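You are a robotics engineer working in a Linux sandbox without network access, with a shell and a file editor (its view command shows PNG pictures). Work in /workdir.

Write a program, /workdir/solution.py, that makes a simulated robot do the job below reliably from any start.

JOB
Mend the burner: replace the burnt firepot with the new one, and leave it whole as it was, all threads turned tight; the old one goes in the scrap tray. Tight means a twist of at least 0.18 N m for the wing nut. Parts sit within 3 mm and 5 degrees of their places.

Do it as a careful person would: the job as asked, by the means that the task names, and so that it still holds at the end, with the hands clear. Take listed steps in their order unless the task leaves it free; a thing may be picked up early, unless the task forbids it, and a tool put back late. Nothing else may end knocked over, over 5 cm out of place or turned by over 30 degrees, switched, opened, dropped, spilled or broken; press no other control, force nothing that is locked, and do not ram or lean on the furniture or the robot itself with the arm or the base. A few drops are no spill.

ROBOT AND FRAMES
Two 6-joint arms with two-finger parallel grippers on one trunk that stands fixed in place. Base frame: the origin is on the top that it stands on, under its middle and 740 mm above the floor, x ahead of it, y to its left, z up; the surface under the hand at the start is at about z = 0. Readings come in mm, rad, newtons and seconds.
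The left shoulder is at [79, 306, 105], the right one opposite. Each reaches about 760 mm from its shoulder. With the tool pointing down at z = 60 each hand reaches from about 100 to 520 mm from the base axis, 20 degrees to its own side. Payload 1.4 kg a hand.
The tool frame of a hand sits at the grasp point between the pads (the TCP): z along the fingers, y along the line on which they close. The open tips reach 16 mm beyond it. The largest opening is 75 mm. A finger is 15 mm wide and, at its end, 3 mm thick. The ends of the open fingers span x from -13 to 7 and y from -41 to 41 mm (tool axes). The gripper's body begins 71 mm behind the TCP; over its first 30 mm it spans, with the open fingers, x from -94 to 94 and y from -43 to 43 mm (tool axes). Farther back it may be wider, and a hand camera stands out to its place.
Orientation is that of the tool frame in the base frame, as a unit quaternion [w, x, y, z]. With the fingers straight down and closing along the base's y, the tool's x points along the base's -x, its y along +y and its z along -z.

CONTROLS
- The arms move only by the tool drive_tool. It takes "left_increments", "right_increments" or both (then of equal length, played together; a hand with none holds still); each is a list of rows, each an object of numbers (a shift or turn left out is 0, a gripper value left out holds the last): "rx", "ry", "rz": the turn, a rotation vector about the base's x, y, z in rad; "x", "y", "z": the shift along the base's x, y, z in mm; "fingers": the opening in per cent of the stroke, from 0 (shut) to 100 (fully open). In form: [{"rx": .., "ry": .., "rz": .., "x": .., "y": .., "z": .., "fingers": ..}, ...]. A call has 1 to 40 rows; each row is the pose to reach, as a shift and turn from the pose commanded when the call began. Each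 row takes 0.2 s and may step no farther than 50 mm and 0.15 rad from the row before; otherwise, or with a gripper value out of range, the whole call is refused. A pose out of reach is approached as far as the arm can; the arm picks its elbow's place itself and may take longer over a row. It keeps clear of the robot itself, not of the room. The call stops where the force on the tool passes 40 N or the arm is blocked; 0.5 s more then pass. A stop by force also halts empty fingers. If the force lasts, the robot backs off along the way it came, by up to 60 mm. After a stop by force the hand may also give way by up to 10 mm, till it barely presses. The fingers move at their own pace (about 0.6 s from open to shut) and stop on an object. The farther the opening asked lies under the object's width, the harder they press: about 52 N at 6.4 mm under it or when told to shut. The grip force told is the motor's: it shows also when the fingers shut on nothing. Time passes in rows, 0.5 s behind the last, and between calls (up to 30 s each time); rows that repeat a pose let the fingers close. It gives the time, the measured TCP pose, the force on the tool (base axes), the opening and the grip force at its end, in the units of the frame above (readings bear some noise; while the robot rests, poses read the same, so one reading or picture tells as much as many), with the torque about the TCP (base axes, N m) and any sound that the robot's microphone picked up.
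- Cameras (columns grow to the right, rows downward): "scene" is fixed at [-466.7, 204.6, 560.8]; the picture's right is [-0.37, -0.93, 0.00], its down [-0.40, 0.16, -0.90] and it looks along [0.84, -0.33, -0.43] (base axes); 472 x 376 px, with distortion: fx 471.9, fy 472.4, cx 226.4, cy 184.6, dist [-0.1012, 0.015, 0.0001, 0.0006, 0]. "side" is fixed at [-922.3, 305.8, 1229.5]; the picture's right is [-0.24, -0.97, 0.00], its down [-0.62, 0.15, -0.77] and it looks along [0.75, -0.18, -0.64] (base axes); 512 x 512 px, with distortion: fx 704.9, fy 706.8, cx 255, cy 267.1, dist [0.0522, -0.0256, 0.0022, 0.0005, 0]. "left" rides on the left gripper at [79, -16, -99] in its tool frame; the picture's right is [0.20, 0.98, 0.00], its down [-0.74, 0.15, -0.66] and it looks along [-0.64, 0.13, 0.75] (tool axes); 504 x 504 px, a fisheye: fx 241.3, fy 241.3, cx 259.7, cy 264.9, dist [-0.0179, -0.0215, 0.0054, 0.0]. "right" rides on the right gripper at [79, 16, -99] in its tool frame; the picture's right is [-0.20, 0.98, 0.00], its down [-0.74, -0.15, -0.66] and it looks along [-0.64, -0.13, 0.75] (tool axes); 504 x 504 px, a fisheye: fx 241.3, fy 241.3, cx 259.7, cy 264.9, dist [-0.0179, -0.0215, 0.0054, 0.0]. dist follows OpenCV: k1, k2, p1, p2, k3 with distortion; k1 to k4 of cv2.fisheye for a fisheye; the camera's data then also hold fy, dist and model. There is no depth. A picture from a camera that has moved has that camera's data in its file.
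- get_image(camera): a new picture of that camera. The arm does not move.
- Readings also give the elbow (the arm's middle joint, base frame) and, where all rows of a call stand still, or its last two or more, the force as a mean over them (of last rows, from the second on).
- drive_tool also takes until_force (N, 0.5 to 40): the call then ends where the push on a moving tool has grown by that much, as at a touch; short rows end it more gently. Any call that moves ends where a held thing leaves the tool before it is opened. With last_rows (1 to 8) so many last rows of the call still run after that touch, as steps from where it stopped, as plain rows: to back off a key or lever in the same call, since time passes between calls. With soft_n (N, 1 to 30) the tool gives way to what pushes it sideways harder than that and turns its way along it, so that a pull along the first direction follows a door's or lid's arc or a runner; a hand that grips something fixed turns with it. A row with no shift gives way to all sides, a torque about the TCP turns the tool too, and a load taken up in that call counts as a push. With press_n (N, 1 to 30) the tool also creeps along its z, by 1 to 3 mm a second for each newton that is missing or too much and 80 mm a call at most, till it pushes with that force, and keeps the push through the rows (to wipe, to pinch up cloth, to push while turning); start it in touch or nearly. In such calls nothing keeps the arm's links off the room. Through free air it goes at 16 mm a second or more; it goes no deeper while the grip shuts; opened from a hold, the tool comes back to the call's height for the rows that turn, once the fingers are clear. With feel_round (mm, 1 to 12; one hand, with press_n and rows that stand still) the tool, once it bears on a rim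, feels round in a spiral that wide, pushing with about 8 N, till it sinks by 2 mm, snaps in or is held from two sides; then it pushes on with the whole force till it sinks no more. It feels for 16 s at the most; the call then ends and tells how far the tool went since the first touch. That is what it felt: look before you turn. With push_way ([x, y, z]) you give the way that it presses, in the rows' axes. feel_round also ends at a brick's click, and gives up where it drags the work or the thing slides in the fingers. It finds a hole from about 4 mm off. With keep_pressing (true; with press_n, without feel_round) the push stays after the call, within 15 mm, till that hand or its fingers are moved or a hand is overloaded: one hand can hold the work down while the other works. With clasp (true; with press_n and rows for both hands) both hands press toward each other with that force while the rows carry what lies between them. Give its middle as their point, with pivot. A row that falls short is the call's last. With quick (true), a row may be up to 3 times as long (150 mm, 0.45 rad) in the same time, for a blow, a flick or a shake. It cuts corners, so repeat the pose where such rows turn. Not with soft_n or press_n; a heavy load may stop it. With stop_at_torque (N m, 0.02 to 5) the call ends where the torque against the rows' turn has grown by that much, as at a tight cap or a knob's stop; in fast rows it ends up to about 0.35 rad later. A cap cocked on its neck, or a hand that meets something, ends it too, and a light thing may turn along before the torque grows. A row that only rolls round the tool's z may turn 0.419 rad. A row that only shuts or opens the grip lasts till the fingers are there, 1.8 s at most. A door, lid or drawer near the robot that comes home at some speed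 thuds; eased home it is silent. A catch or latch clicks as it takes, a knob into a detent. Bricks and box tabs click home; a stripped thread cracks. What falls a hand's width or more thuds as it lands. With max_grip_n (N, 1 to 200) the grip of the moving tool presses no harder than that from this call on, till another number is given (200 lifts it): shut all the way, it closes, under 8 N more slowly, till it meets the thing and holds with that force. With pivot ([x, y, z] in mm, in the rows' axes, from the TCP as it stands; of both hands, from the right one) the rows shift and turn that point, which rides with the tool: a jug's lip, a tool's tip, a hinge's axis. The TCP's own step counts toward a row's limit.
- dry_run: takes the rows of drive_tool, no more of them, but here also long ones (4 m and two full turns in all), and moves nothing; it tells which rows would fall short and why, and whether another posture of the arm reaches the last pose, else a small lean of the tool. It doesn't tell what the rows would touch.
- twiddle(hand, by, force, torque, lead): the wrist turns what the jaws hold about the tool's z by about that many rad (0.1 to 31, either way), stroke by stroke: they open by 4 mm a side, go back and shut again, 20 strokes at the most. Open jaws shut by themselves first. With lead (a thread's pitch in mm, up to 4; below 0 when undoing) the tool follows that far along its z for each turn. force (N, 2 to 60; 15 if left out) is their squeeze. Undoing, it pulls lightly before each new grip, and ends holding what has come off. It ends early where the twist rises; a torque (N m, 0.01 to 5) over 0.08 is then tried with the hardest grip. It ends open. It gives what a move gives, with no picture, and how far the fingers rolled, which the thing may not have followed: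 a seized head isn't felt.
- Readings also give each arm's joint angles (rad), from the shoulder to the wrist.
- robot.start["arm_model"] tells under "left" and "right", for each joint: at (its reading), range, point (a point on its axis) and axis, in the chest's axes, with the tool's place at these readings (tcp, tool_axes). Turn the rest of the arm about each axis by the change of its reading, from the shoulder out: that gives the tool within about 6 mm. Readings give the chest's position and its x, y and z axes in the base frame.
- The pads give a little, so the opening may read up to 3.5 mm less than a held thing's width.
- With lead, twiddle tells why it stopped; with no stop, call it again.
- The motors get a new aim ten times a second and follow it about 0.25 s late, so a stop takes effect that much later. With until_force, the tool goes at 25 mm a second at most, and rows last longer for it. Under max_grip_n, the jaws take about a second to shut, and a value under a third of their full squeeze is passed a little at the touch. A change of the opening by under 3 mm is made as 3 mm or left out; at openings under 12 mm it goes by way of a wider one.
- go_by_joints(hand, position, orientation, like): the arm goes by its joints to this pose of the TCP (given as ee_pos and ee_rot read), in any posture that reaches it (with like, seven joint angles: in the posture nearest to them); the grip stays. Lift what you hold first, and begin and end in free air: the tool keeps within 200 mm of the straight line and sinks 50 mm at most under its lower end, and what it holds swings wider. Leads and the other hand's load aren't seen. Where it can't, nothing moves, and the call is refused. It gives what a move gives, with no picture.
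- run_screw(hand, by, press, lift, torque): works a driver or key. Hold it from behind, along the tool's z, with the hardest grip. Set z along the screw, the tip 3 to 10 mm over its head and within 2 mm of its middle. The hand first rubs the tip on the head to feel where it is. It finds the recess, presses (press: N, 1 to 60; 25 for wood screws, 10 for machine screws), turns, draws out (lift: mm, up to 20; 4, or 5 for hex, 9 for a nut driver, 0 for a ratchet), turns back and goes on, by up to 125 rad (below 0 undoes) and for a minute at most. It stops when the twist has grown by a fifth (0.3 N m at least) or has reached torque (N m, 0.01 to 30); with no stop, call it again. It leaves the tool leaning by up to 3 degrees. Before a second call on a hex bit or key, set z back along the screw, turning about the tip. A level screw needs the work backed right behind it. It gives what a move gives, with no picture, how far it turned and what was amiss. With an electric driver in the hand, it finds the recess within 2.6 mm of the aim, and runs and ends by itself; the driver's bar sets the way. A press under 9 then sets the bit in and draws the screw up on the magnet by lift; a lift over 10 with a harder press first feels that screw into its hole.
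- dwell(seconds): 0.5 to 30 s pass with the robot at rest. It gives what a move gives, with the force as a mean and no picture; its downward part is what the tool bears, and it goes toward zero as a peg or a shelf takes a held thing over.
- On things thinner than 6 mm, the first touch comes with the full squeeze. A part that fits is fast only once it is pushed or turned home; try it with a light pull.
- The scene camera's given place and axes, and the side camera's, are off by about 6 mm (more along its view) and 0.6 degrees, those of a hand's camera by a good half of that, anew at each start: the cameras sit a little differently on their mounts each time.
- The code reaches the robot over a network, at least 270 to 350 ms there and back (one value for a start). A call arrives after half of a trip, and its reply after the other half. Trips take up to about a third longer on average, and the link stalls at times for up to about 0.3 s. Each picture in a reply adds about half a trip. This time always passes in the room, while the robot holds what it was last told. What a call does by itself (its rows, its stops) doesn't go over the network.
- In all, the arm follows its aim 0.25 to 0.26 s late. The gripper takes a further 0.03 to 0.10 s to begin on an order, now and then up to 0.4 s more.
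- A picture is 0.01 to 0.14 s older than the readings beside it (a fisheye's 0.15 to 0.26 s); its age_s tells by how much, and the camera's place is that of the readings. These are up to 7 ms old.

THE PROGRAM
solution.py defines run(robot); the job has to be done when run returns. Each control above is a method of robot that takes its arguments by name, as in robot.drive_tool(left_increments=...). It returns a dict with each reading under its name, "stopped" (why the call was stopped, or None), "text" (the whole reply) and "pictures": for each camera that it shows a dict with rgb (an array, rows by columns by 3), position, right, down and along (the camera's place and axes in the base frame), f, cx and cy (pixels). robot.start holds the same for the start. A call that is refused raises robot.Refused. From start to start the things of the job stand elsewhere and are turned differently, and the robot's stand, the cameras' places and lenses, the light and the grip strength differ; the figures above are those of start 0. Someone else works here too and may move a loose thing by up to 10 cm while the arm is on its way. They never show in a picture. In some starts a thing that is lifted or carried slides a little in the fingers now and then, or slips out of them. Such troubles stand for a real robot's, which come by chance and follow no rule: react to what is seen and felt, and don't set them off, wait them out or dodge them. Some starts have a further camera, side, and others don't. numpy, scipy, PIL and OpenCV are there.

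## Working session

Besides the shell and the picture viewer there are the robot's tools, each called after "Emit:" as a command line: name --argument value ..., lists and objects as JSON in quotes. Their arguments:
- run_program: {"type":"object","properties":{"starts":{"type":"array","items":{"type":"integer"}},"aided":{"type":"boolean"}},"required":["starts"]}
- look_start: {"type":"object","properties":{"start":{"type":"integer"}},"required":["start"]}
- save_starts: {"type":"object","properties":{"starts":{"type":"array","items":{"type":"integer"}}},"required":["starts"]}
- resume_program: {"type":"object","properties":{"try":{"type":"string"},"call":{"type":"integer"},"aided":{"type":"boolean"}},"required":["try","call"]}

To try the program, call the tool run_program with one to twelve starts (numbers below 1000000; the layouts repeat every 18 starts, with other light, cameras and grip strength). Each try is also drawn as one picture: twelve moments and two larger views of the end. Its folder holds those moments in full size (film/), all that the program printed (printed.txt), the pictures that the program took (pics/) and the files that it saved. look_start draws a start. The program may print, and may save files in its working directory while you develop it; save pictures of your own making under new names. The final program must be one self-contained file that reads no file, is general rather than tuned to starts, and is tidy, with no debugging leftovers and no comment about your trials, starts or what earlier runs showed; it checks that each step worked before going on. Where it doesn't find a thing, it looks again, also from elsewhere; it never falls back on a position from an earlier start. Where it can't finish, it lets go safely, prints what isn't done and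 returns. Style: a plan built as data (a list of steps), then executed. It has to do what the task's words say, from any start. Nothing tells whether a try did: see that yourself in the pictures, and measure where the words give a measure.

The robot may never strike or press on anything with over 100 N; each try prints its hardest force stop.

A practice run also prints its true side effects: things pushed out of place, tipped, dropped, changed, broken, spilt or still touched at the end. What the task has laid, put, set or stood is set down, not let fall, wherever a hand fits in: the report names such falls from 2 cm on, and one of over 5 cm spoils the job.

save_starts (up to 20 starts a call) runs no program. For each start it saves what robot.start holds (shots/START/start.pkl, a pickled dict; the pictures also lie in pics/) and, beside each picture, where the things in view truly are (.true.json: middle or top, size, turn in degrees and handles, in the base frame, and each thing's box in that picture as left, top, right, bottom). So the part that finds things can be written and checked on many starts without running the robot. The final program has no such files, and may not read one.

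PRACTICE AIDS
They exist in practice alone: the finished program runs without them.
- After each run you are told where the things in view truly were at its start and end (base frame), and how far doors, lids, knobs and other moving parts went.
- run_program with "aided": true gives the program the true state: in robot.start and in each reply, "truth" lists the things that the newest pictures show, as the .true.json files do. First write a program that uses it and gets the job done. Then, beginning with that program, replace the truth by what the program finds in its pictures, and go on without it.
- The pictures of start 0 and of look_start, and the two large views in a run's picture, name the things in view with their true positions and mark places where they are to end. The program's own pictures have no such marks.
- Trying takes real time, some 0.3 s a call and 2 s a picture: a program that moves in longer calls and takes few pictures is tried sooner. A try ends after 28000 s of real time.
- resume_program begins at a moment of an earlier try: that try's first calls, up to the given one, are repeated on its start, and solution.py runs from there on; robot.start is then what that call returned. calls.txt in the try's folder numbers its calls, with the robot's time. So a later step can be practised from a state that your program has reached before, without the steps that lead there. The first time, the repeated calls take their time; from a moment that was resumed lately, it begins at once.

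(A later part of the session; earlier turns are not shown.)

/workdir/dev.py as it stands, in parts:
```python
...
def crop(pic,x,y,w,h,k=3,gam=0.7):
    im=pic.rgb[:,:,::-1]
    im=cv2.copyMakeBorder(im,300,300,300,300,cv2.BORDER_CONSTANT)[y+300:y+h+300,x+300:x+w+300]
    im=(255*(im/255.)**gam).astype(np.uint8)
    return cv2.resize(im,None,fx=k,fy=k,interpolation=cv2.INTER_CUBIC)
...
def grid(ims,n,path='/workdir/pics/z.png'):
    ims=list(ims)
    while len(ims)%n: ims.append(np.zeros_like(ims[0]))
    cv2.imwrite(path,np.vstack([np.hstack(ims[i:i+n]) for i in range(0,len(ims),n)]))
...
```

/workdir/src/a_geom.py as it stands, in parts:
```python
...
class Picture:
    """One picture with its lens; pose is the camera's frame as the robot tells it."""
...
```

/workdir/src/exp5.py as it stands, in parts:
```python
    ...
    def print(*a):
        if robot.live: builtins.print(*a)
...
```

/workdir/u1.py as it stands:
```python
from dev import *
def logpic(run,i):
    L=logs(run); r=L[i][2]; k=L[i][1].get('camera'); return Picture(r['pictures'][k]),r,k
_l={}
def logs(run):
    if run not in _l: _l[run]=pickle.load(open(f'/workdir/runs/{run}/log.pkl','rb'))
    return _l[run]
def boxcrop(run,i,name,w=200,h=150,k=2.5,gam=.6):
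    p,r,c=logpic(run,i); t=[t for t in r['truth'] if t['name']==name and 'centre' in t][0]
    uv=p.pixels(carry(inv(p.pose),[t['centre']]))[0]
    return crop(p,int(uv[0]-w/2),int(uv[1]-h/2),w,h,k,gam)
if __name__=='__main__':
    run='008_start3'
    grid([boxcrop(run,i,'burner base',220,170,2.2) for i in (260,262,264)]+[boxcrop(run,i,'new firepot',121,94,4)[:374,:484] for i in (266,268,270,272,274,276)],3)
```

```bash
cd /workdir && cat t18.py | head -40; cat > u20.py <<'E'
from u1 import *
L=logs('007_start3'); P=[Picture(r['pictures'][k['camera']]) for n,k,r in L if n=='get_image']
print(len(P))
grid([cv2.resize(crop(p,0,0,504,400,1,.8),(300,238),interpolation=cv2.INTER_AREA) for p in P[:18]],6)
E
python u20.py
```

```text
from dev import *
def table_mask(p):
    g=np.stack(np.meshgrid(np.arange(100,560,8.),np.arange(-320,321,8.),[0.]),-1).reshape(-1,3)
    P=carry(inv(p.pose),g); uv=p.pixels(P); ok=p.inside(uv)&(P[:,2]>0)
    soft=cv2.GaussianBlur(p.rgb.astype(np.float32),(0,0),0.9)+6
    lg=np.log(soft); hue=np.dstack([lg[...,0]-lg[...,1],lg[...,1]-lg[...,2]]); lum=lg[...,:2].mean(-1)
    if ok.sum()<50: return None
    h=sample(hue,uv[ok]); l=sample(lum,uv[ok]); keep=l>np.log(70)
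    h=h[keep];l=l[keep]
    H,ex,ey=np.histogram2d(h[:,0],h[:,1],[np.arange(-.5,1,.02),np.arange(-.5,1.5,.04)],weights=np.hypot(h[:,0],h[:,1])**2)
    H=cv2.GaussianBlur(H,(0,0),1.5); i,j=np.unravel_index(H.argmax(),H.shape); c=np.array([ex[i]+.01,ey[j]+.02])
    near=np.hypot((h[:,0]-c[0])/.06,(h[:,1]-c[1])/.12)<1; L=np.median(l[near])
    return hue-c,lum-L,c,L
ims=[]
for s in (0,1,2,3,4,5,6,7,8,10,11,13):
    log=pickle.load(open(f'runs/007_start{s}/log.pkl','rb'))
    pics=[Picture(r['pictures'][k['camera']]) for n,k,r in log if n=='get_image']
    print(s,[ (np.round(table_mask(p)[2],2).tolist(),int(np.exp(table_mask(p)[3]))) for p in (pics[4],pics[2],pics[13],pics[11],Picture(log[0][2]['pictures']['scene']),Picture(log[0][2]['pictures']['side']))])
    p=pics[4 if s in (0,1,4,7,10,11,13) else 13]; hue,lum,c,L=table_mask(p)
    v=np.dstack([128+lum*60,128+hue[...,1]*200,128+hue[...,0]*500]).clip(0,255).astype(np.uint8)
    ims+=[crop(p,0,0,504,260,1,.8),v[:260]]
grid(ims,4)
18
```

View /workdir/pics/z.png

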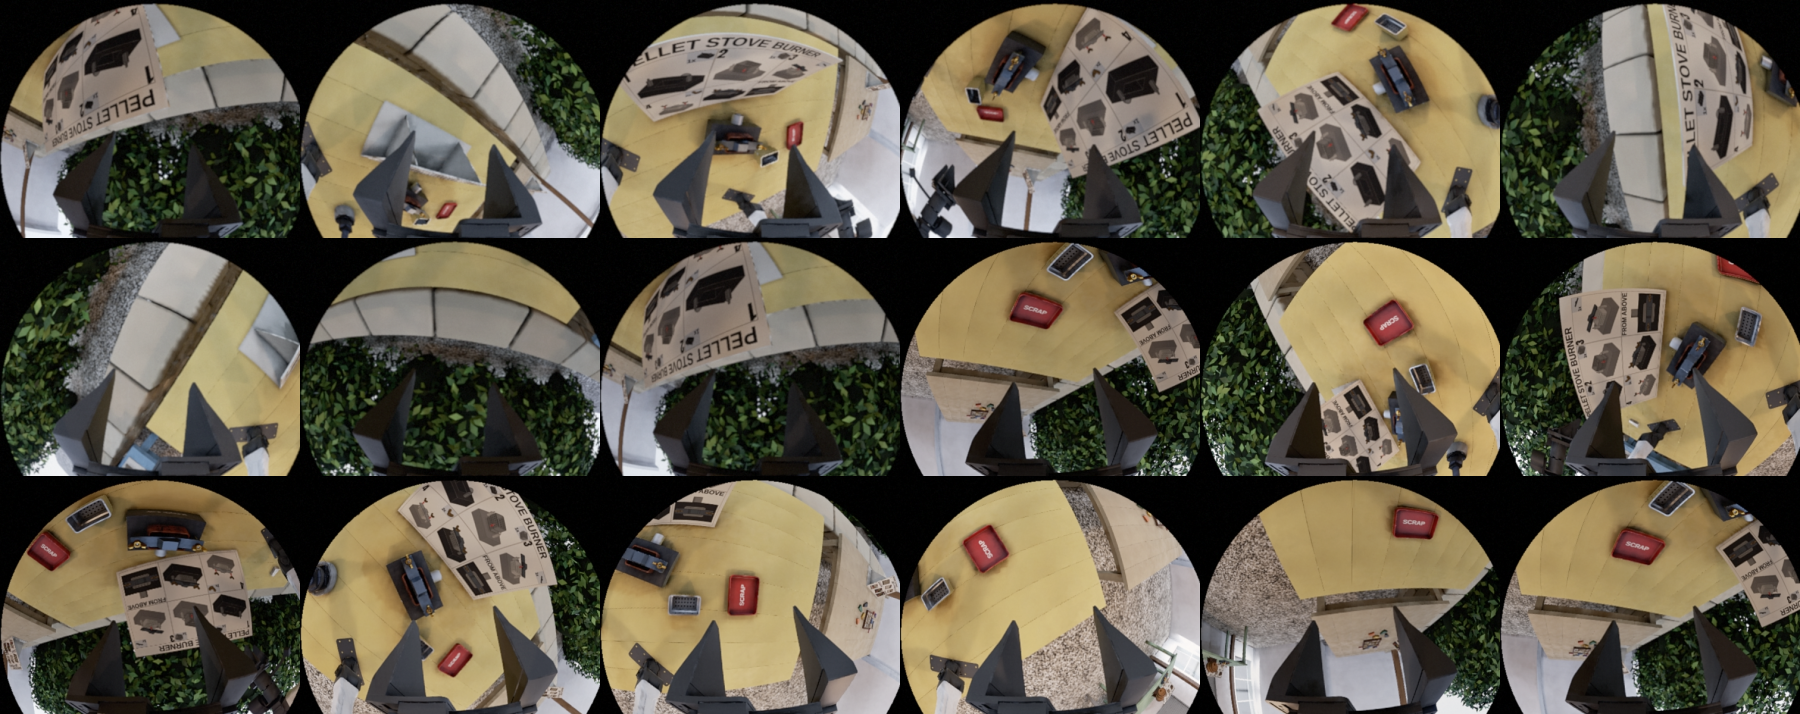

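```bash
cd /workdir && ls && wc -l src/* && cat build.sh && cat src/a_geom.py src/b_fit.py
```

```text
build.sh
dev.py
err.pkl
fake.py
fits8.pkl
offline.py
old
pics
runs
shots
show_truth.py
solution.py
src
start0
t1.py
t10.py
t11.py
t12.py
t13.py
t14.py
t15.py
t16.py
t17.py
t18.py
t19.py
t1b.py
t2.py
t3.py
t4.py
t5.py
t6.py
t7.py
t8.py
t9.py
true7.pkl
true8.pkl
u1.py
u10.py
u11.py
u12.py
u13.py
u14.py
u15.py
u16.py
u17.py
u18.py
u19.py
u2.py
u20.py
u3.py
u4.py
u5.py
u6.py
u7.py
u8.py
u9.py
  246 src/a_geom.py
  120 src/b_fit.py
   70 src/c_arm.py
   89 src/d_models.py
  235 src/e_hand.py
   28 src/exp1.py
  206 src/exp10.py
   15 src/exp2.py
   34 src/exp3.py
   38 src/exp4.py
   67 src/exp5.py
   25 src/exp6.py
  200 src/exp7.py
   13 src/exp8.py
  203 src/exp9.py
  145 src/f_room.py
   20 src/kin0.py
   22 src/rec.py
 1776 total
#!/bin/bash
# usage: build.sh exp [replaylog n]
cd /workdir
if [ -n "$2" ]; then R="REPLAY=('/workdir/runs/$2/log.pkl',$3)"; else R="REPLAY=None"; fi
(for f in src/[a-f]_*.py; do cat $f; echo; echo; done; cat src/rec.py; echo "$R"; cat src/$1.py) > solution.py
import itertools

import cv2
import numpy as np
from scipy.linalg import block_diag
from scipy.spatial import ConvexHull
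from scipy.spatial.transform import Rotation

# ---------------------------------------------------------------- frames

UP = np.array([0.0, 0.0, 1.0])
DOWN = np.diag([-1.0, 1.0, -1.0])


def turn(vector):
    return cv2.Rodrigues(np.array(vector, float))[0]


def turn_of(matrix):
    return Rotation.from_matrix(matrix[:3, :3]).as_rotvec()


def spin(angle):
    c, s = np.cos(angle), np.sin(angle)
    return np.array([[c, -s, 0], [s, c, 0], [0, 0, 1.0]])


def frame(place=(0, 0, 0), axes=None):
    out = np.eye(4)
    out[:3, 3] = place
    if axes is not None:
        out[:3, :3] = axes
    return out


def flat(x, y, yaw, z=0.0):
    return frame((x, y, z), spin(yaw))


def inv(pose):
    return frame(-pose[:3, :3].T @ pose[:3, 3], pose[:3, :3].T)


def raised(pose, height):
    return frame((0, 0, height)) @ pose


def carry(pose, points):
    return np.asarray(points, float) @ pose[:3, :3].T + pose[:3, 3]


def yaw_of(pose):
    return np.arctan2(pose[1, 0], pose[0, 0])


def wrap(angle, period=2 * np.pi):
    return (angle + period / 2) % period - period / 2


def norm(vector):
    return float(np.linalg.norm(vector))


def unit(vectors):
    vectors = np.asarray(vectors, float)
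    return vectors / np.maximum(np.linalg.norm(vectors, axis=-1, keepdims=True), 1e-9)


def nudged(pose, step):
    """The pose shifted by step[:3] and turned by step[3:], both in its own axes."""
    return pose @ frame(step[:3], turn(step[3:]))


def apart(pose, other):
    """The step that leads from pose to other, in the axes of pose."""
    step = inv(pose) @ other
    return np.r_[step[:3, 3], turn_of(step)]


def between(pose, other, share):
    return nudged(pose, apart(pose, other) * share)


def tilt_of(pose):
    return np.arccos(np.clip(pose[2, 2], -1, 1))


# ---------------------------------------------------------------- pictures

class Picture:
    """One picture with its lens; pose is the camera's frame as the robot tells it."""

    def __init__(self, data):
        self.rgb = np.ascontiguousarray(data["rgb"], np.uint8)
        axes = np.array([data["right"], data["down"], data["along"]], float).T
        self.pose = frame(data["position"], Rotation.from_matrix(axes).as_matrix())
        self.focal = np.array([data["f"], data.get("fy", data["f"])], float)
        self.middle = np.array([data["cx"], data["cy"]], float)
        self.dist = np.r_[np.array(data.get("dist", []), float), np.zeros(5)][:5]
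        self.fisheye = data.get("model") == "fisheye"
        self.height, self.width = self.rgb.shape[:2]
        self.light = cv2.GaussianBlur((self.rgb.astype(np.float32) / 255) ** 1.4, (0, 0), 0.6)
        self.tone = 255 * np.sqrt(self.light + 0.002)

    def pixels(self, points):
        """Pixels of points given in the camera's frame."""
        x, y, z = np.moveaxis(np.asarray(points, float), -1, 0)
        k = self.dist
        if self.fisheye:
            r = np.maximum(np.hypot(x, y), 1e-9)
            a = np.minimum(np.arctan2(r, z), 2.0)
            s = a * (1 + a ** 2 * (k[0] + a ** 2 * (k[1] + a ** 2 * (k[2] + a ** 2 * k[3])))) / r
            u, v = x * s, y * s
        else:
            z = np.maximum(z, 0.6 * np.hypot(x, y) + 1e-6)
            x, y = x / z, y / z
            q = x * x + y * y
            s = 1 + q * (k[0] + q * (k[1] + q * k[4]))
            u = x * s + 2 * k[2] * x * y + k[3] * (q + 2 * x * x)
            v = y * s + 2 * k[3] * x * y + k[2] * (q + 2 * y * y)
        return np.stack([u, v], -1) * self.focal + self.middle

    def rays(self, pixels):
        """Unit rays, in the camera's frame, through these pixels."""
        want = (np.asarray(pixels, float) - self.middle) / self.focal
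        guess = want.copy()
        for _ in range(8):
            a = np.maximum(np.linalg.norm(guess, axis=-1, keepdims=True), 1e-9)
            if self.fisheye:
                ray = np.concatenate([guess / a * np.sin(a), np.cos(a)], -1)
            else:
                ray = unit(np.concatenate([guess, np.ones_like(a)], -1))
            guess += want - (self.pixels(ray) - self.middle) / self.focal
        return ray

    def inside(self, pixels, margin=3):
        u, v = np.moveaxis(pixels, -1, 0)
        ok = (u > margin) & (v > margin) & (u < self.width - 1 - margin) & (v < self.height - 1 - margin)
        if self.fisheye:
            ok &= np.linalg.norm(pixels - self.middle, axis=-1) < 1.05 * self.focal[0] - margin
        return ok


def sample(image, pixels):
    """Interpolated values of an image at an array of pixels."""
    spots = np.ascontiguousarray(pixels, np.float32).reshape(-1, 2)
    count = len(spots)
    spots = np.concatenate([spots, np.zeros((-count % 512 + 512 * (count == 0), 2), np.float32)])
    values = cv2.remap(image, spots.reshape(-1, 512, 2), None, cv2.INTER_LINEAR, borderMode=cv2.BORDER_REPLICATE)
    return values.reshape(len(spots), -1)[:count].reshape(pixels.shape[:-1] + image.shape[2:])


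# ---------------------------------------------------------------- shapes

class Shape:
    """Convex solids that hide things, and points along the edges that show in a picture."""

    def __init__(self, gap=3.0):
        self.gap = gap
        self.solids = []
        self.corners = []
        self.edges = np.zeros((0, 13))

    def edge(self, a, b, faces=None, ends=0.0):
        """An edge from a to b; with the normals of its two faces it shows only as an outline."""
        a, b = np.array(a, float), np.array(b, float)
        length = norm(b - a)
        count = max(1, int(round(length / self.gap)))
        points = a + np.outer((np.arange(count) + 0.5) / count, b - a)
        rest = np.r_[(b - a) / length, np.zeros(6) if faces is None else np.ravel(faces), length / count]
        self.edges = np.vstack([self.edges, np.c_[points, np.tile(rest, (count, 1))]])

    def loop(self, points):
        for a, b in zip(points, np.roll(points, -1, 0)):
            self.edge(a, b)

    def solid(self, points, drawn=True, sharp=0.9):
        hull = ConvexHull(np.array(points, float))
        planes = hull.equations
        self.solids.append(planes[np.unique(np.round(planes, 4), axis=0, return_index=True)[1]])
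        self.corners.append(hull.points[hull.vertices])
        for i, neighbours in enumerate(hull.neighbors if drawn else []):
            for k, j in enumerate(neighbours):
                bend = np.arccos(np.clip(planes[i, :3] @ planes[j, :3], -1, 1))
                if j > i and bend > 0.02:
                    a, b = hull.points[np.delete(hull.simplices[i], k)]
                    self.edge(a, b, None if bend > sharp else planes[[i, j], :3])
        return self

    def add(self, other, pose=np.eye(4), drawn=True):
        axes = pose[:3, :3]
        for planes, corners in zip(other.solids, other.corners):
            normals = planes[:, :3] @ axes.T
            self.solids.append(np.c_[normals, planes[:, 3] - normals @ pose[:3, 3]])
            self.corners.append(carry(pose, corners))
        if drawn:
            e = other.edges
            moved = [carry(pose, e[:, :3])] + [e[:, i:i + 3] @ axes.T for i in (3, 6, 9)] + [e[:, 12:]]
            self.edges = np.vstack([self.edges, np.hstack(moved)])
        return self

    def depths(self, eye, rays, grow=0.0):
        """For each solid, how many of its own lengths each ray runs till it enters (inf if it misses)."""
        out = []
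        for planes in self.solids:
            start = planes[:, :3] @ eye + planes[:, 3] - grow
            slope = rays @ planes[:, :3].T
            slope[np.abs(slope) < 1e-9] = 1e-9
            at = -start / slope
            enter = np.where(slope < 0, at, 0).max(-1).clip(0)
            leave = np.where(slope > 0, at, np.inf).min(-1)
            out.append(np.where(enter < leave, enter, np.inf))
        return np.array(out).reshape((len(out),) + rays.shape[:-1])

    def hides(self, eye, points, grow=-0.15):
        return (self.depths(eye, points - eye, grow) < 1).any(0)

    def showing(self, eye):
        """The edge points that can be seen from the eye, given in the shape's frame."""
        e = self.edges
        view = e[:, :3] - eye
        e = e[(view * e[:, 6:9]).sum(1) * (view * e[:, 9:12]).sum(1) <= 0]
        return e[~self.hides(eye, e[:, :3])]


def ring(length, width, radius, z, steps=4):
    """A rectangle with round corners, about the z axis."""
    points = []
    for k, (sx, sy) in enumerate([(1, 1), (-1, 1), (-1, -1), (1, -1)]):
        for a in (k + np.linspace(0, 1, steps + 1 if radius else 1)) * np.pi / 2:
            points.append([sx * (length / 2 - radius) + radius * np.cos(a),
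                           sy * (width / 2 - radius) + radius * np.sin(a), z])
    return np.array(points)


def disc(radius, z, steps=16):
    a = np.arange(steps) * 2 * np.pi / steps
    return np.c_[radius * np.cos(a), radius * np.sin(a), np.full(steps, z)]


def block(length, width, low, high, radius=0):
    return np.vstack([ring(length, width, radius, low), ring(length, width, radius, high)])


def rod(radius, low, high, steps=16):
    return np.vstack([disc(radius, low, steps), disc(radius, high, steps)])
# ---------------------------------------------------------------- fitting shapes to pictures

def doubt(shift, tilt, about=(0, 0, 0)):
    """Covariance of a pose step: shifts in mm, and turns in degrees about a point."""
    shift = np.broadcast_to(shift, 3)
    tilt = np.radians(np.broadcast_to(tilt, 3))
    ways = [np.r_[a * s, 0, 0, 0] for a, s in zip(np.eye(3), shift)]
    ways += [np.r_[np.cross(about, a), a] * t for a, t in zip(np.eye(3), tilt)]
    return np.array(ways).T @ np.array(ways) + np.diag([1e-4] * 3 + [1e-9] * 3)


def outline(picture, shape, pose, screens=()):
    """Edge points of a shape that show at this pose in the camera's frame: points, pixels, normals, weights."""
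    e = shape.showing(inv(pose)[:3, 3])
    points = carry(pose, e[:, :3])
    pixels = picture.pixels(points)
    along = picture.pixels(carry(pose, e[:, :3] + e[:, 3:6] * e[:, 12:])) - pixels
    keep = picture.inside(pixels)
    for screen, place, grow in screens:
        back = inv(place)
        keep[keep] = ~screen.hides(back[:3, 3], carry(back, points[keep]), grow)
    length = np.linalg.norm(along, axis=1)
    return e[keep, :3], pixels[keep], (unit(along)[:, ::-1] * [1, -1])[keep], np.minimum(length, 6)[keep] / 4


def edge_profiles(picture, pixels, normals, offsets):
    """How sharply the colour changes along each normal, and the factor that turns this into contrast."""
    spots = pixels[:, None] + normals[:, None] * offsets[None, :, None]
    across, along = normals[:, None] * 0.6, normals[:, None, ::-1] * [0.9, -0.9]
    ahead, behind = (sum(sample(picture.light, spots + side * across + k * along) for k in (-1, 0, 1)) / 3
                     for side in (1, -1))
    return np.linalg.norm(ahead - behind, axis=-1), 106 / np.sqrt((ahead + behind).mean(-1) / 2 + 0.002)


def edge_maps(picture):
    """For eight directions, how likely an edge across that direction is at each pixel."""
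    if not hasattr(picture, "maps"):
        gx, gy = (cv2.Sobel(picture.tone, cv2.CV_32F, i, 1 - i, scale=0.125) for i in (1, 0))
        whole = np.sqrt((gx ** 2 + gy ** 2).sum(-1)) + 1e-3
        picture.maps = []
        for a in np.arange(8) * np.pi / 8:
            part = np.linalg.norm(gx * np.cos(a) + gy * np.sin(a), axis=-1)
            likely = (part / whole) ** 6 * part ** 2 / (part ** 2 + 60)
            picture.maps.append(cv2.GaussianBlur(likely.astype(np.float32), (0, 0), 1.2))
    return picture.maps


def best_shifts(picture, pixels, normals, weights, reach, count):
    """The shifts of an outline, in pixels, at which it lies best on the picture's edges."""
    maps = [np.pad(m, reach) for m in edge_maps(picture)]
    total = np.zeros((2 * reach + 1,) * 2, np.float32)
    ways = np.round(np.arctan2(normals[:, 1], normals[:, 0]) * 8 / np.pi).astype(int) % 8
    for (u, v), way, weight in zip(np.round(pixels).astype(int), ways, weights):
        total += weight * maps[way][v:v + 2 * reach + 1, u:u + 2 * reach + 1]
    rows, columns = np.nonzero(total == cv2.dilate(total, np.ones((5, 5))))
    order = np.argsort(-total[rows, columns])[:count]
    return np.c_[columns[order], rows[order]] - reach


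def slopes(picture, pose, points):
    """Change of the points' pixels with a step of the pose."""
    base = picture.pixels(carry(pose, points))
    sizes = [0.05] * 3 + [0.0005] * 3
    return np.stack([(picture.pixels(carry(nudged(pose, s * w), points)) - base) / s
                     for s, w in zip(sizes, np.eye(6))], -1)


def nearest_edges(picture, pixels, normals, spread):
    """Offset of the likeliest edge along each normal, and the trust in it."""
    offsets = np.arange(-2.5 * spread - 1, 2.5 * spread + 1.01, 0.5)
    p, gain = edge_profiles(picture, pixels, normals, offsets)
    left, mid, right = p[:, :-2], p[:, 1:-1], p[:, 2:]
    at = offsets[1:-1] + 0.25 * (left - right) / np.minimum(left - 2 * mid + right, -1e-9)
    peak = (mid >= left) & (mid > right)
    power = (mid * gain[:, 1:-1]) ** 2
    likely = np.where(peak, power / (power + 50) * np.exp(-0.5 * (np.where(peak, at, 0) / spread) ** 2), 0)
    total = likely.sum(1)
    return (likely * np.where(peak, at, 0)).sum(1) / (total + 1e-9), likely.max(1)


class Fit:
    """A shape's pose in the camera's frame, with the share and number of its edge points that match."""

    def __init__(self, pose, share=0.0, count=0.0, cost=0.0, cover=None):
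        self.pose, self.share, self.count, self.cost, self.cover = pose, share, count, cost, cover
        self.merit = count - 0.25 * count / max(share, 0.01) - 0.5 * cost


def settle(picture, shape, pose, guess, cover, screens=(), spreads=(3, 2, 2, 1.4, 1.4, 1, 1, 0.7, 0.7)):
    """Draw a shape's edges on to the nearest ones in the picture; guess and cover are the prior."""
    stiff = np.linalg.inv(cover)
    for spread in spreads:
        points, pixels, normals, weights = outline(picture, shape, pose, screens)
        if len(points) < 8:
            return Fit(pose)
        offsets, trust = nearest_edges(picture, pixels, normals, spread)
        rows = np.einsum("ni,nij->nj", normals, slopes(picture, pose, points))
        heft = weights * trust / (trust + 0.15) / max(spread, 0.7) ** 2
        known = rows.T @ (rows * heft[:, None]) + stiff
        pose = nudged(pose, np.linalg.solve(known, rows.T @ (heft * offsets) - stiff @ apart(guess, pose)))
    points, pixels, normals, weights = outline(picture, shape, pose, screens)
    if len(points) < 8:
        return Fit(pose)
    count = weights @ nearest_edges(picture, pixels, normals, 0.8)[1]
    off = apart(guess, pose)
    return Fit(pose, count / weights.sum(), count, off @ stiff @ off, np.linalg.inv(known))


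def locate(picture, shape, guess, cover, screens=(), reach=12, tries=3):
    """Fit a shape whose picture may lie up to reach pixels from where the guess puts it."""
    points, pixels, normals, weights = outline(picture, shape, guess, screens)
    if len(points) < 8:
        return Fit(guess)
    rows = slopes(picture, guess, points).reshape(-1, 6)
    known = rows.T @ rows / len(points) * 4 + np.linalg.inv(cover)
    fits = []
    for shift in best_shifts(picture, pixels, normals, weights, reach, tries):
        step = np.linalg.solve(known, rows.T @ np.tile(shift, len(points)) / len(points) * 4)
        fits.append(settle(picture, shape, nudged(guess, step), guess, cover, screens))
    return max(fits, key=lambda fit: fit.merit)
```

```bash
cd /workdir && cat src/c_arm.py src/d_models.py
```

```text
# ---------------------------------------------------------------- the arms' geometry

JOINT_AXES = (2, 1, 1, 1, 0, 2)
JOINT_STEPS = np.array([[0, 0, 0], [20, 0, 0], [0, 0, 264], [245, 0, 60], [0, 0, -74], [0, 0, 0.0]])
TCP_STEP = np.array([-44, 0, -166.3])
JOINT_ZEROS = np.array([0, 0, 1, 1, 1, 0]) * np.pi / 2

# Balls that cover the arm, as link, x, y, z and radius; link 6 is the tool.
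ARM_BALLS = np.array(
    [[1, 0, 0, z, 43] for z in (30, 90, 150, 210, 264)] + [[2, x, 0, 58, 43] for x in (20, 75, 130, 190, 245)]
    + [[3, 0, 0, -60, 46], [3, 45, 0, -74, 42], [3, 70, 0, -74, 42]]
    + [[6, -44, 0, -135, 40], [6, -44, 0, -98, 40], [6, 10, 0, -122, 14], [6, 45, 0, -113, 14], [6, 79, 0, -104, 24]]
    + [[6, x, y, -76, 21] for x in (-78, -44, -10) for y in (-32, 0, 32)], float)
FINGER_BALLS = np.array([[2, 1.5, 11, 6], [-3, 3, 0, 11], [-9, 4, -16, 17], [-5, 11, -42, 16], [-30, 8, -40, 20],
                         [-52, 12, -58, 20], [-76, 12, -66, 18], [-5, 14, -62, 16]], float)


class Linkage:
    """One arm's kinematics; its six angles turn about the base's z, y, y, y, x and z when all are zero."""

    def __init__(self, start, side):
        model = start["arm_model"][side]
        self.foot = frame(start["chest position"], np.array(start["chest axes"], float).T) @ frame(
            np.r_[model["point"][0][:2], 0])
        mirror = np.sign(model["axis"][0][2])
        self.signs = np.array([mirror, 1, 1, 1, -mirror, -mirror])
        self.low, self.high = np.sort([self.angles(ends) for ends in np.array(model["range"]).T], 0)

    def angles(self, readings):
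        return (np.delete(np.array(readings, float), 2) - JOINT_ZEROS) * self.signs

    def links(self, angles):
        """The frame of each joint, then the tool's, for one posture or an array of them."""
        out = [self.foot]
        for step, axis, angle in zip(JOINT_STEPS, JOINT_AXES, np.moveaxis(angles, -1, 0)):
            i, j = (axis + 1) % 3, (axis + 2) % 3
            link = np.tile(frame(step), np.shape(angle) + (1, 1))
            link[..., i, i] = link[..., j, j] = np.cos(angle)
            link[..., j, i], link[..., i, j] = np.sin(angle), -np.sin(angle)
            out.append(out[-1] @ link)
        return np.stack(out[1:] + [out[-1] @ frame(TCP_STEP, DOWN)], -3)

    def tool(self, angles):
        return self.links(angles)[..., 6, :, :]

    def solve(self, pose):
        """The angles for a tool pose, elbow up, and how far (rad) the elbow is from its full stretch."""
        local = inv(self.foot) @ pose
        axes = local[:3, :3] @ DOWN
        wrist = local[:3, 3] - axes @ TCP_STEP
        swing = np.arctan2(wrist[1], wrist[0])
        rest = spin(-swing) @ axes
        pitch = np.arctan2(rest[0, 2], rest[2, 2])
        out = np.hypot(wrist[0], wrist[1]) - JOINT_STEPS[1, 0] - JOINT_STEPS[4, 2] * np.sin(pitch)
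        up = wrist[2] - JOINT_STEPS[4, 2] * np.cos(pitch)
        upper, lower, span = norm(JOINT_STEPS[2]), norm(JOINT_STEPS[3]), np.hypot(out, up)
        bend = np.arccos(np.clip((span ** 2 - upper ** 2 - lower ** 2) / (2 * upper * lower), -1, 1))
        shoulder = np.arctan2(out, up) - np.arctan2(lower * np.sin(bend), upper + lower * np.cos(bend))
        elbow = bend - np.arctan2(JOINT_STEPS[3, 0], JOINT_STEPS[3, 2])
        angles = np.array([swing, shoulder, elbow, pitch - shoulder - elbow,
                           -np.arcsin(np.clip(rest[1, 2], -1, 1)), np.arctan2(rest[1, 0], rest[1, 1])])
        return angles, (upper + lower - 12 - span) / 100

    def room(self, angles):
        return np.minimum(angles - self.low, self.high - angles).min(-1)

    def balls(self, angles, balls):
        """The middles of these balls at one posture or an array of them."""
        links = self.links(angles)[..., balls[:, 0].astype(int), :3, :]
        return np.einsum("...nij,nj->...ni", links[..., :3], balls[:, 1:4]) + links[..., 3]
# ---------------------------------------------------------------- the things of the job (mm)

BASE_TOP, POT_SEAT, BAR_SEAT, NUT_SEAT, STUD_TOP, STUD_X = 50.0, 22.0, 82.0, 87.0, 95.0, 68.0
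POT_HEIGHT, TIP, PAD, PITCH = 60.0, 16.0, 10.0, 1.0


def base_shape():
    """The burner's base with its air tube, the pocket's mouth, the pillars and the studs."""
    shape = Shape().solid(block(180, 104, 0, BASE_TOP))
    shape.solid(carry(frame((0, 52, 24.5), turn([-np.pi / 2, 0, 0])), rod(18, 0, 30)))
    shape.loop(ring(84.5, 48.4, 0, BASE_TOP + 0.2))
    for x in (-STUD_X, STUD_X):
        shape.solid(rod(7.8, BASE_TOP, BAR_SEAT, 6) + [x, 0, 0], sharp=1.3)
        shape.solid(rod(2.5, BAR_SEAT, STUD_TOP, 8) + [x, 0, 0], drawn=False)
    return shape


def pot_shape():
    shape = Shape().solid(block(90, 54, 28, POT_HEIGHT, 8)).solid(block(80, 44, 0, 28, 4))
    shape.loop(ring(84, 48, 6, POT_HEIGHT + 0.2))
    return shape


def bar_shape():
    shape = Shape().solid(block(164, 28, 0, 5))
    shape.solid(np.vstack([ring(52, 24, 0, 5.1), ring(32, 24, 0, 20)]), sharp=0.6)
    for x in (-STUD_X, STUD_X):
        shape.loop(disc(4, 5.2, 8) + [x, 0, 0])
    return shape


def finger_shape(gap):
    """Both fingers at this opening and the gripper's body, in the tool's frame."""
    shape = Shape(2.0)
    for side in (-1, 1):
        def at(*points):
            return (np.array(points, float) + [0, gap / 2, 0]) * [1, side, 1]
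        tip = [[7, 0.1, 15], [7.5, 2.8, 15], [-3.6, 0.1, 15], [-3.6, 2.8, 15]]
        knee = [[7.7, 0, -13], [7.8, 7.6, -13], [-16.3, 0.1, 0.5], [-28, 1, -13], [-24, 7, -13]]
        root = [[8, 0, -43], [7.9, 19.9, -42.6], [-43.5, 2, -29.5], [-66, 2, -56], [-60, 25, -56], [8, 27, -60],
                [8, 0, -60]]
        shape.solid(at(*tip, *knee), drawn=False)
        shape.solid(at(*knee, *root), drawn=False)
        shape.solid(at([8, 0, -58], [8, 28, -58], [-66, 0, -56], [-66, 28, -56], [-20, 0, -90], [-20, 26, -90],
                       [-66, 0, -90]), drawn=False)
        for a, b in ((tip[0], tip[1]), (tip[1], knee[1]), (knee[1], root[1])):
            shape.edge(*at(a, b))
        for a, b in ((tip[0], tip[2]), (tip[2], knee[2]), (knee[2], root[2])):
            shape.edge(*at(a, b), faces=[[-0.7, 0, 0.7], [0, -side, 0]])
    shape.solid(block(84, 100, -200, -66) - [44, 0, 0], drawn=False)
    return shape


def nut_shape():
    shape = Shape(1.5).solid(np.vstack([disc(7.0, 0), disc(7.4, 10.8)]))
    shape.loop(disc(3.75, 10.8, 12))
    wing = [(5.5, 1), (12.2, 5.4), (18.7, 14.7), (17.3, 21.2), (14.7, 22.4), (9.7, 21.4), (5.5, 8.7)]
    for side in (-1, 1):
        shape.solid([[side * r, y, z] for r, z in wing for y in (-2.0, 2.0)], sharp=1.3)
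    return shape


def tray_shape():
    shape = Shape(4.0).solid(block(124, 94, 0, 4, 8), drawn=False)
    shape.loop(ring(130, 100, 10, 22))
    return shape


def leaflet_shape():
    """A card that leans back over its foot and two ribs."""
    shape = Shape(12.0).solid(block(420, 193, 0, 2), drawn=False)
    card = np.array([[-210, -96.5, 1], [210, -96.5, 1], [210, 46, 264], [-210, 46, 264]])
    shape.solid(np.vstack([card, card + [0, 2.5, -1]]), drawn=False)
    shape.solid([[x, y, z] for x in (-128, 128) for y, z in ((-90, 2), (80, 2), (5, 183))], drawn=False)
    shape.loop(card)
    foot = ring(420, 193, 0, 2)
    for a, b in ((3, 0), (0, 1), (1, 2)):
        shape.edge(foot[a], foot[b])
    return shape


def stand_shape():
    """The mast between the arms, and the arms' feet."""
    shape = Shape().solid(rod(52, 0, 125, 8), drawn=False)
    shape.solid(np.vstack([disc(26, 100, 8), disc(26, 650, 8) - [185, 0, 0]]), drawn=False)
    for y in (-300, 300):
        shape.solid(block(90, 210, 0, 6) + [60, y, 0], drawn=False)
        shape.solid(rod(48, 0, 100, 8) + [60, y, 0], drawn=False)
    return shape
```

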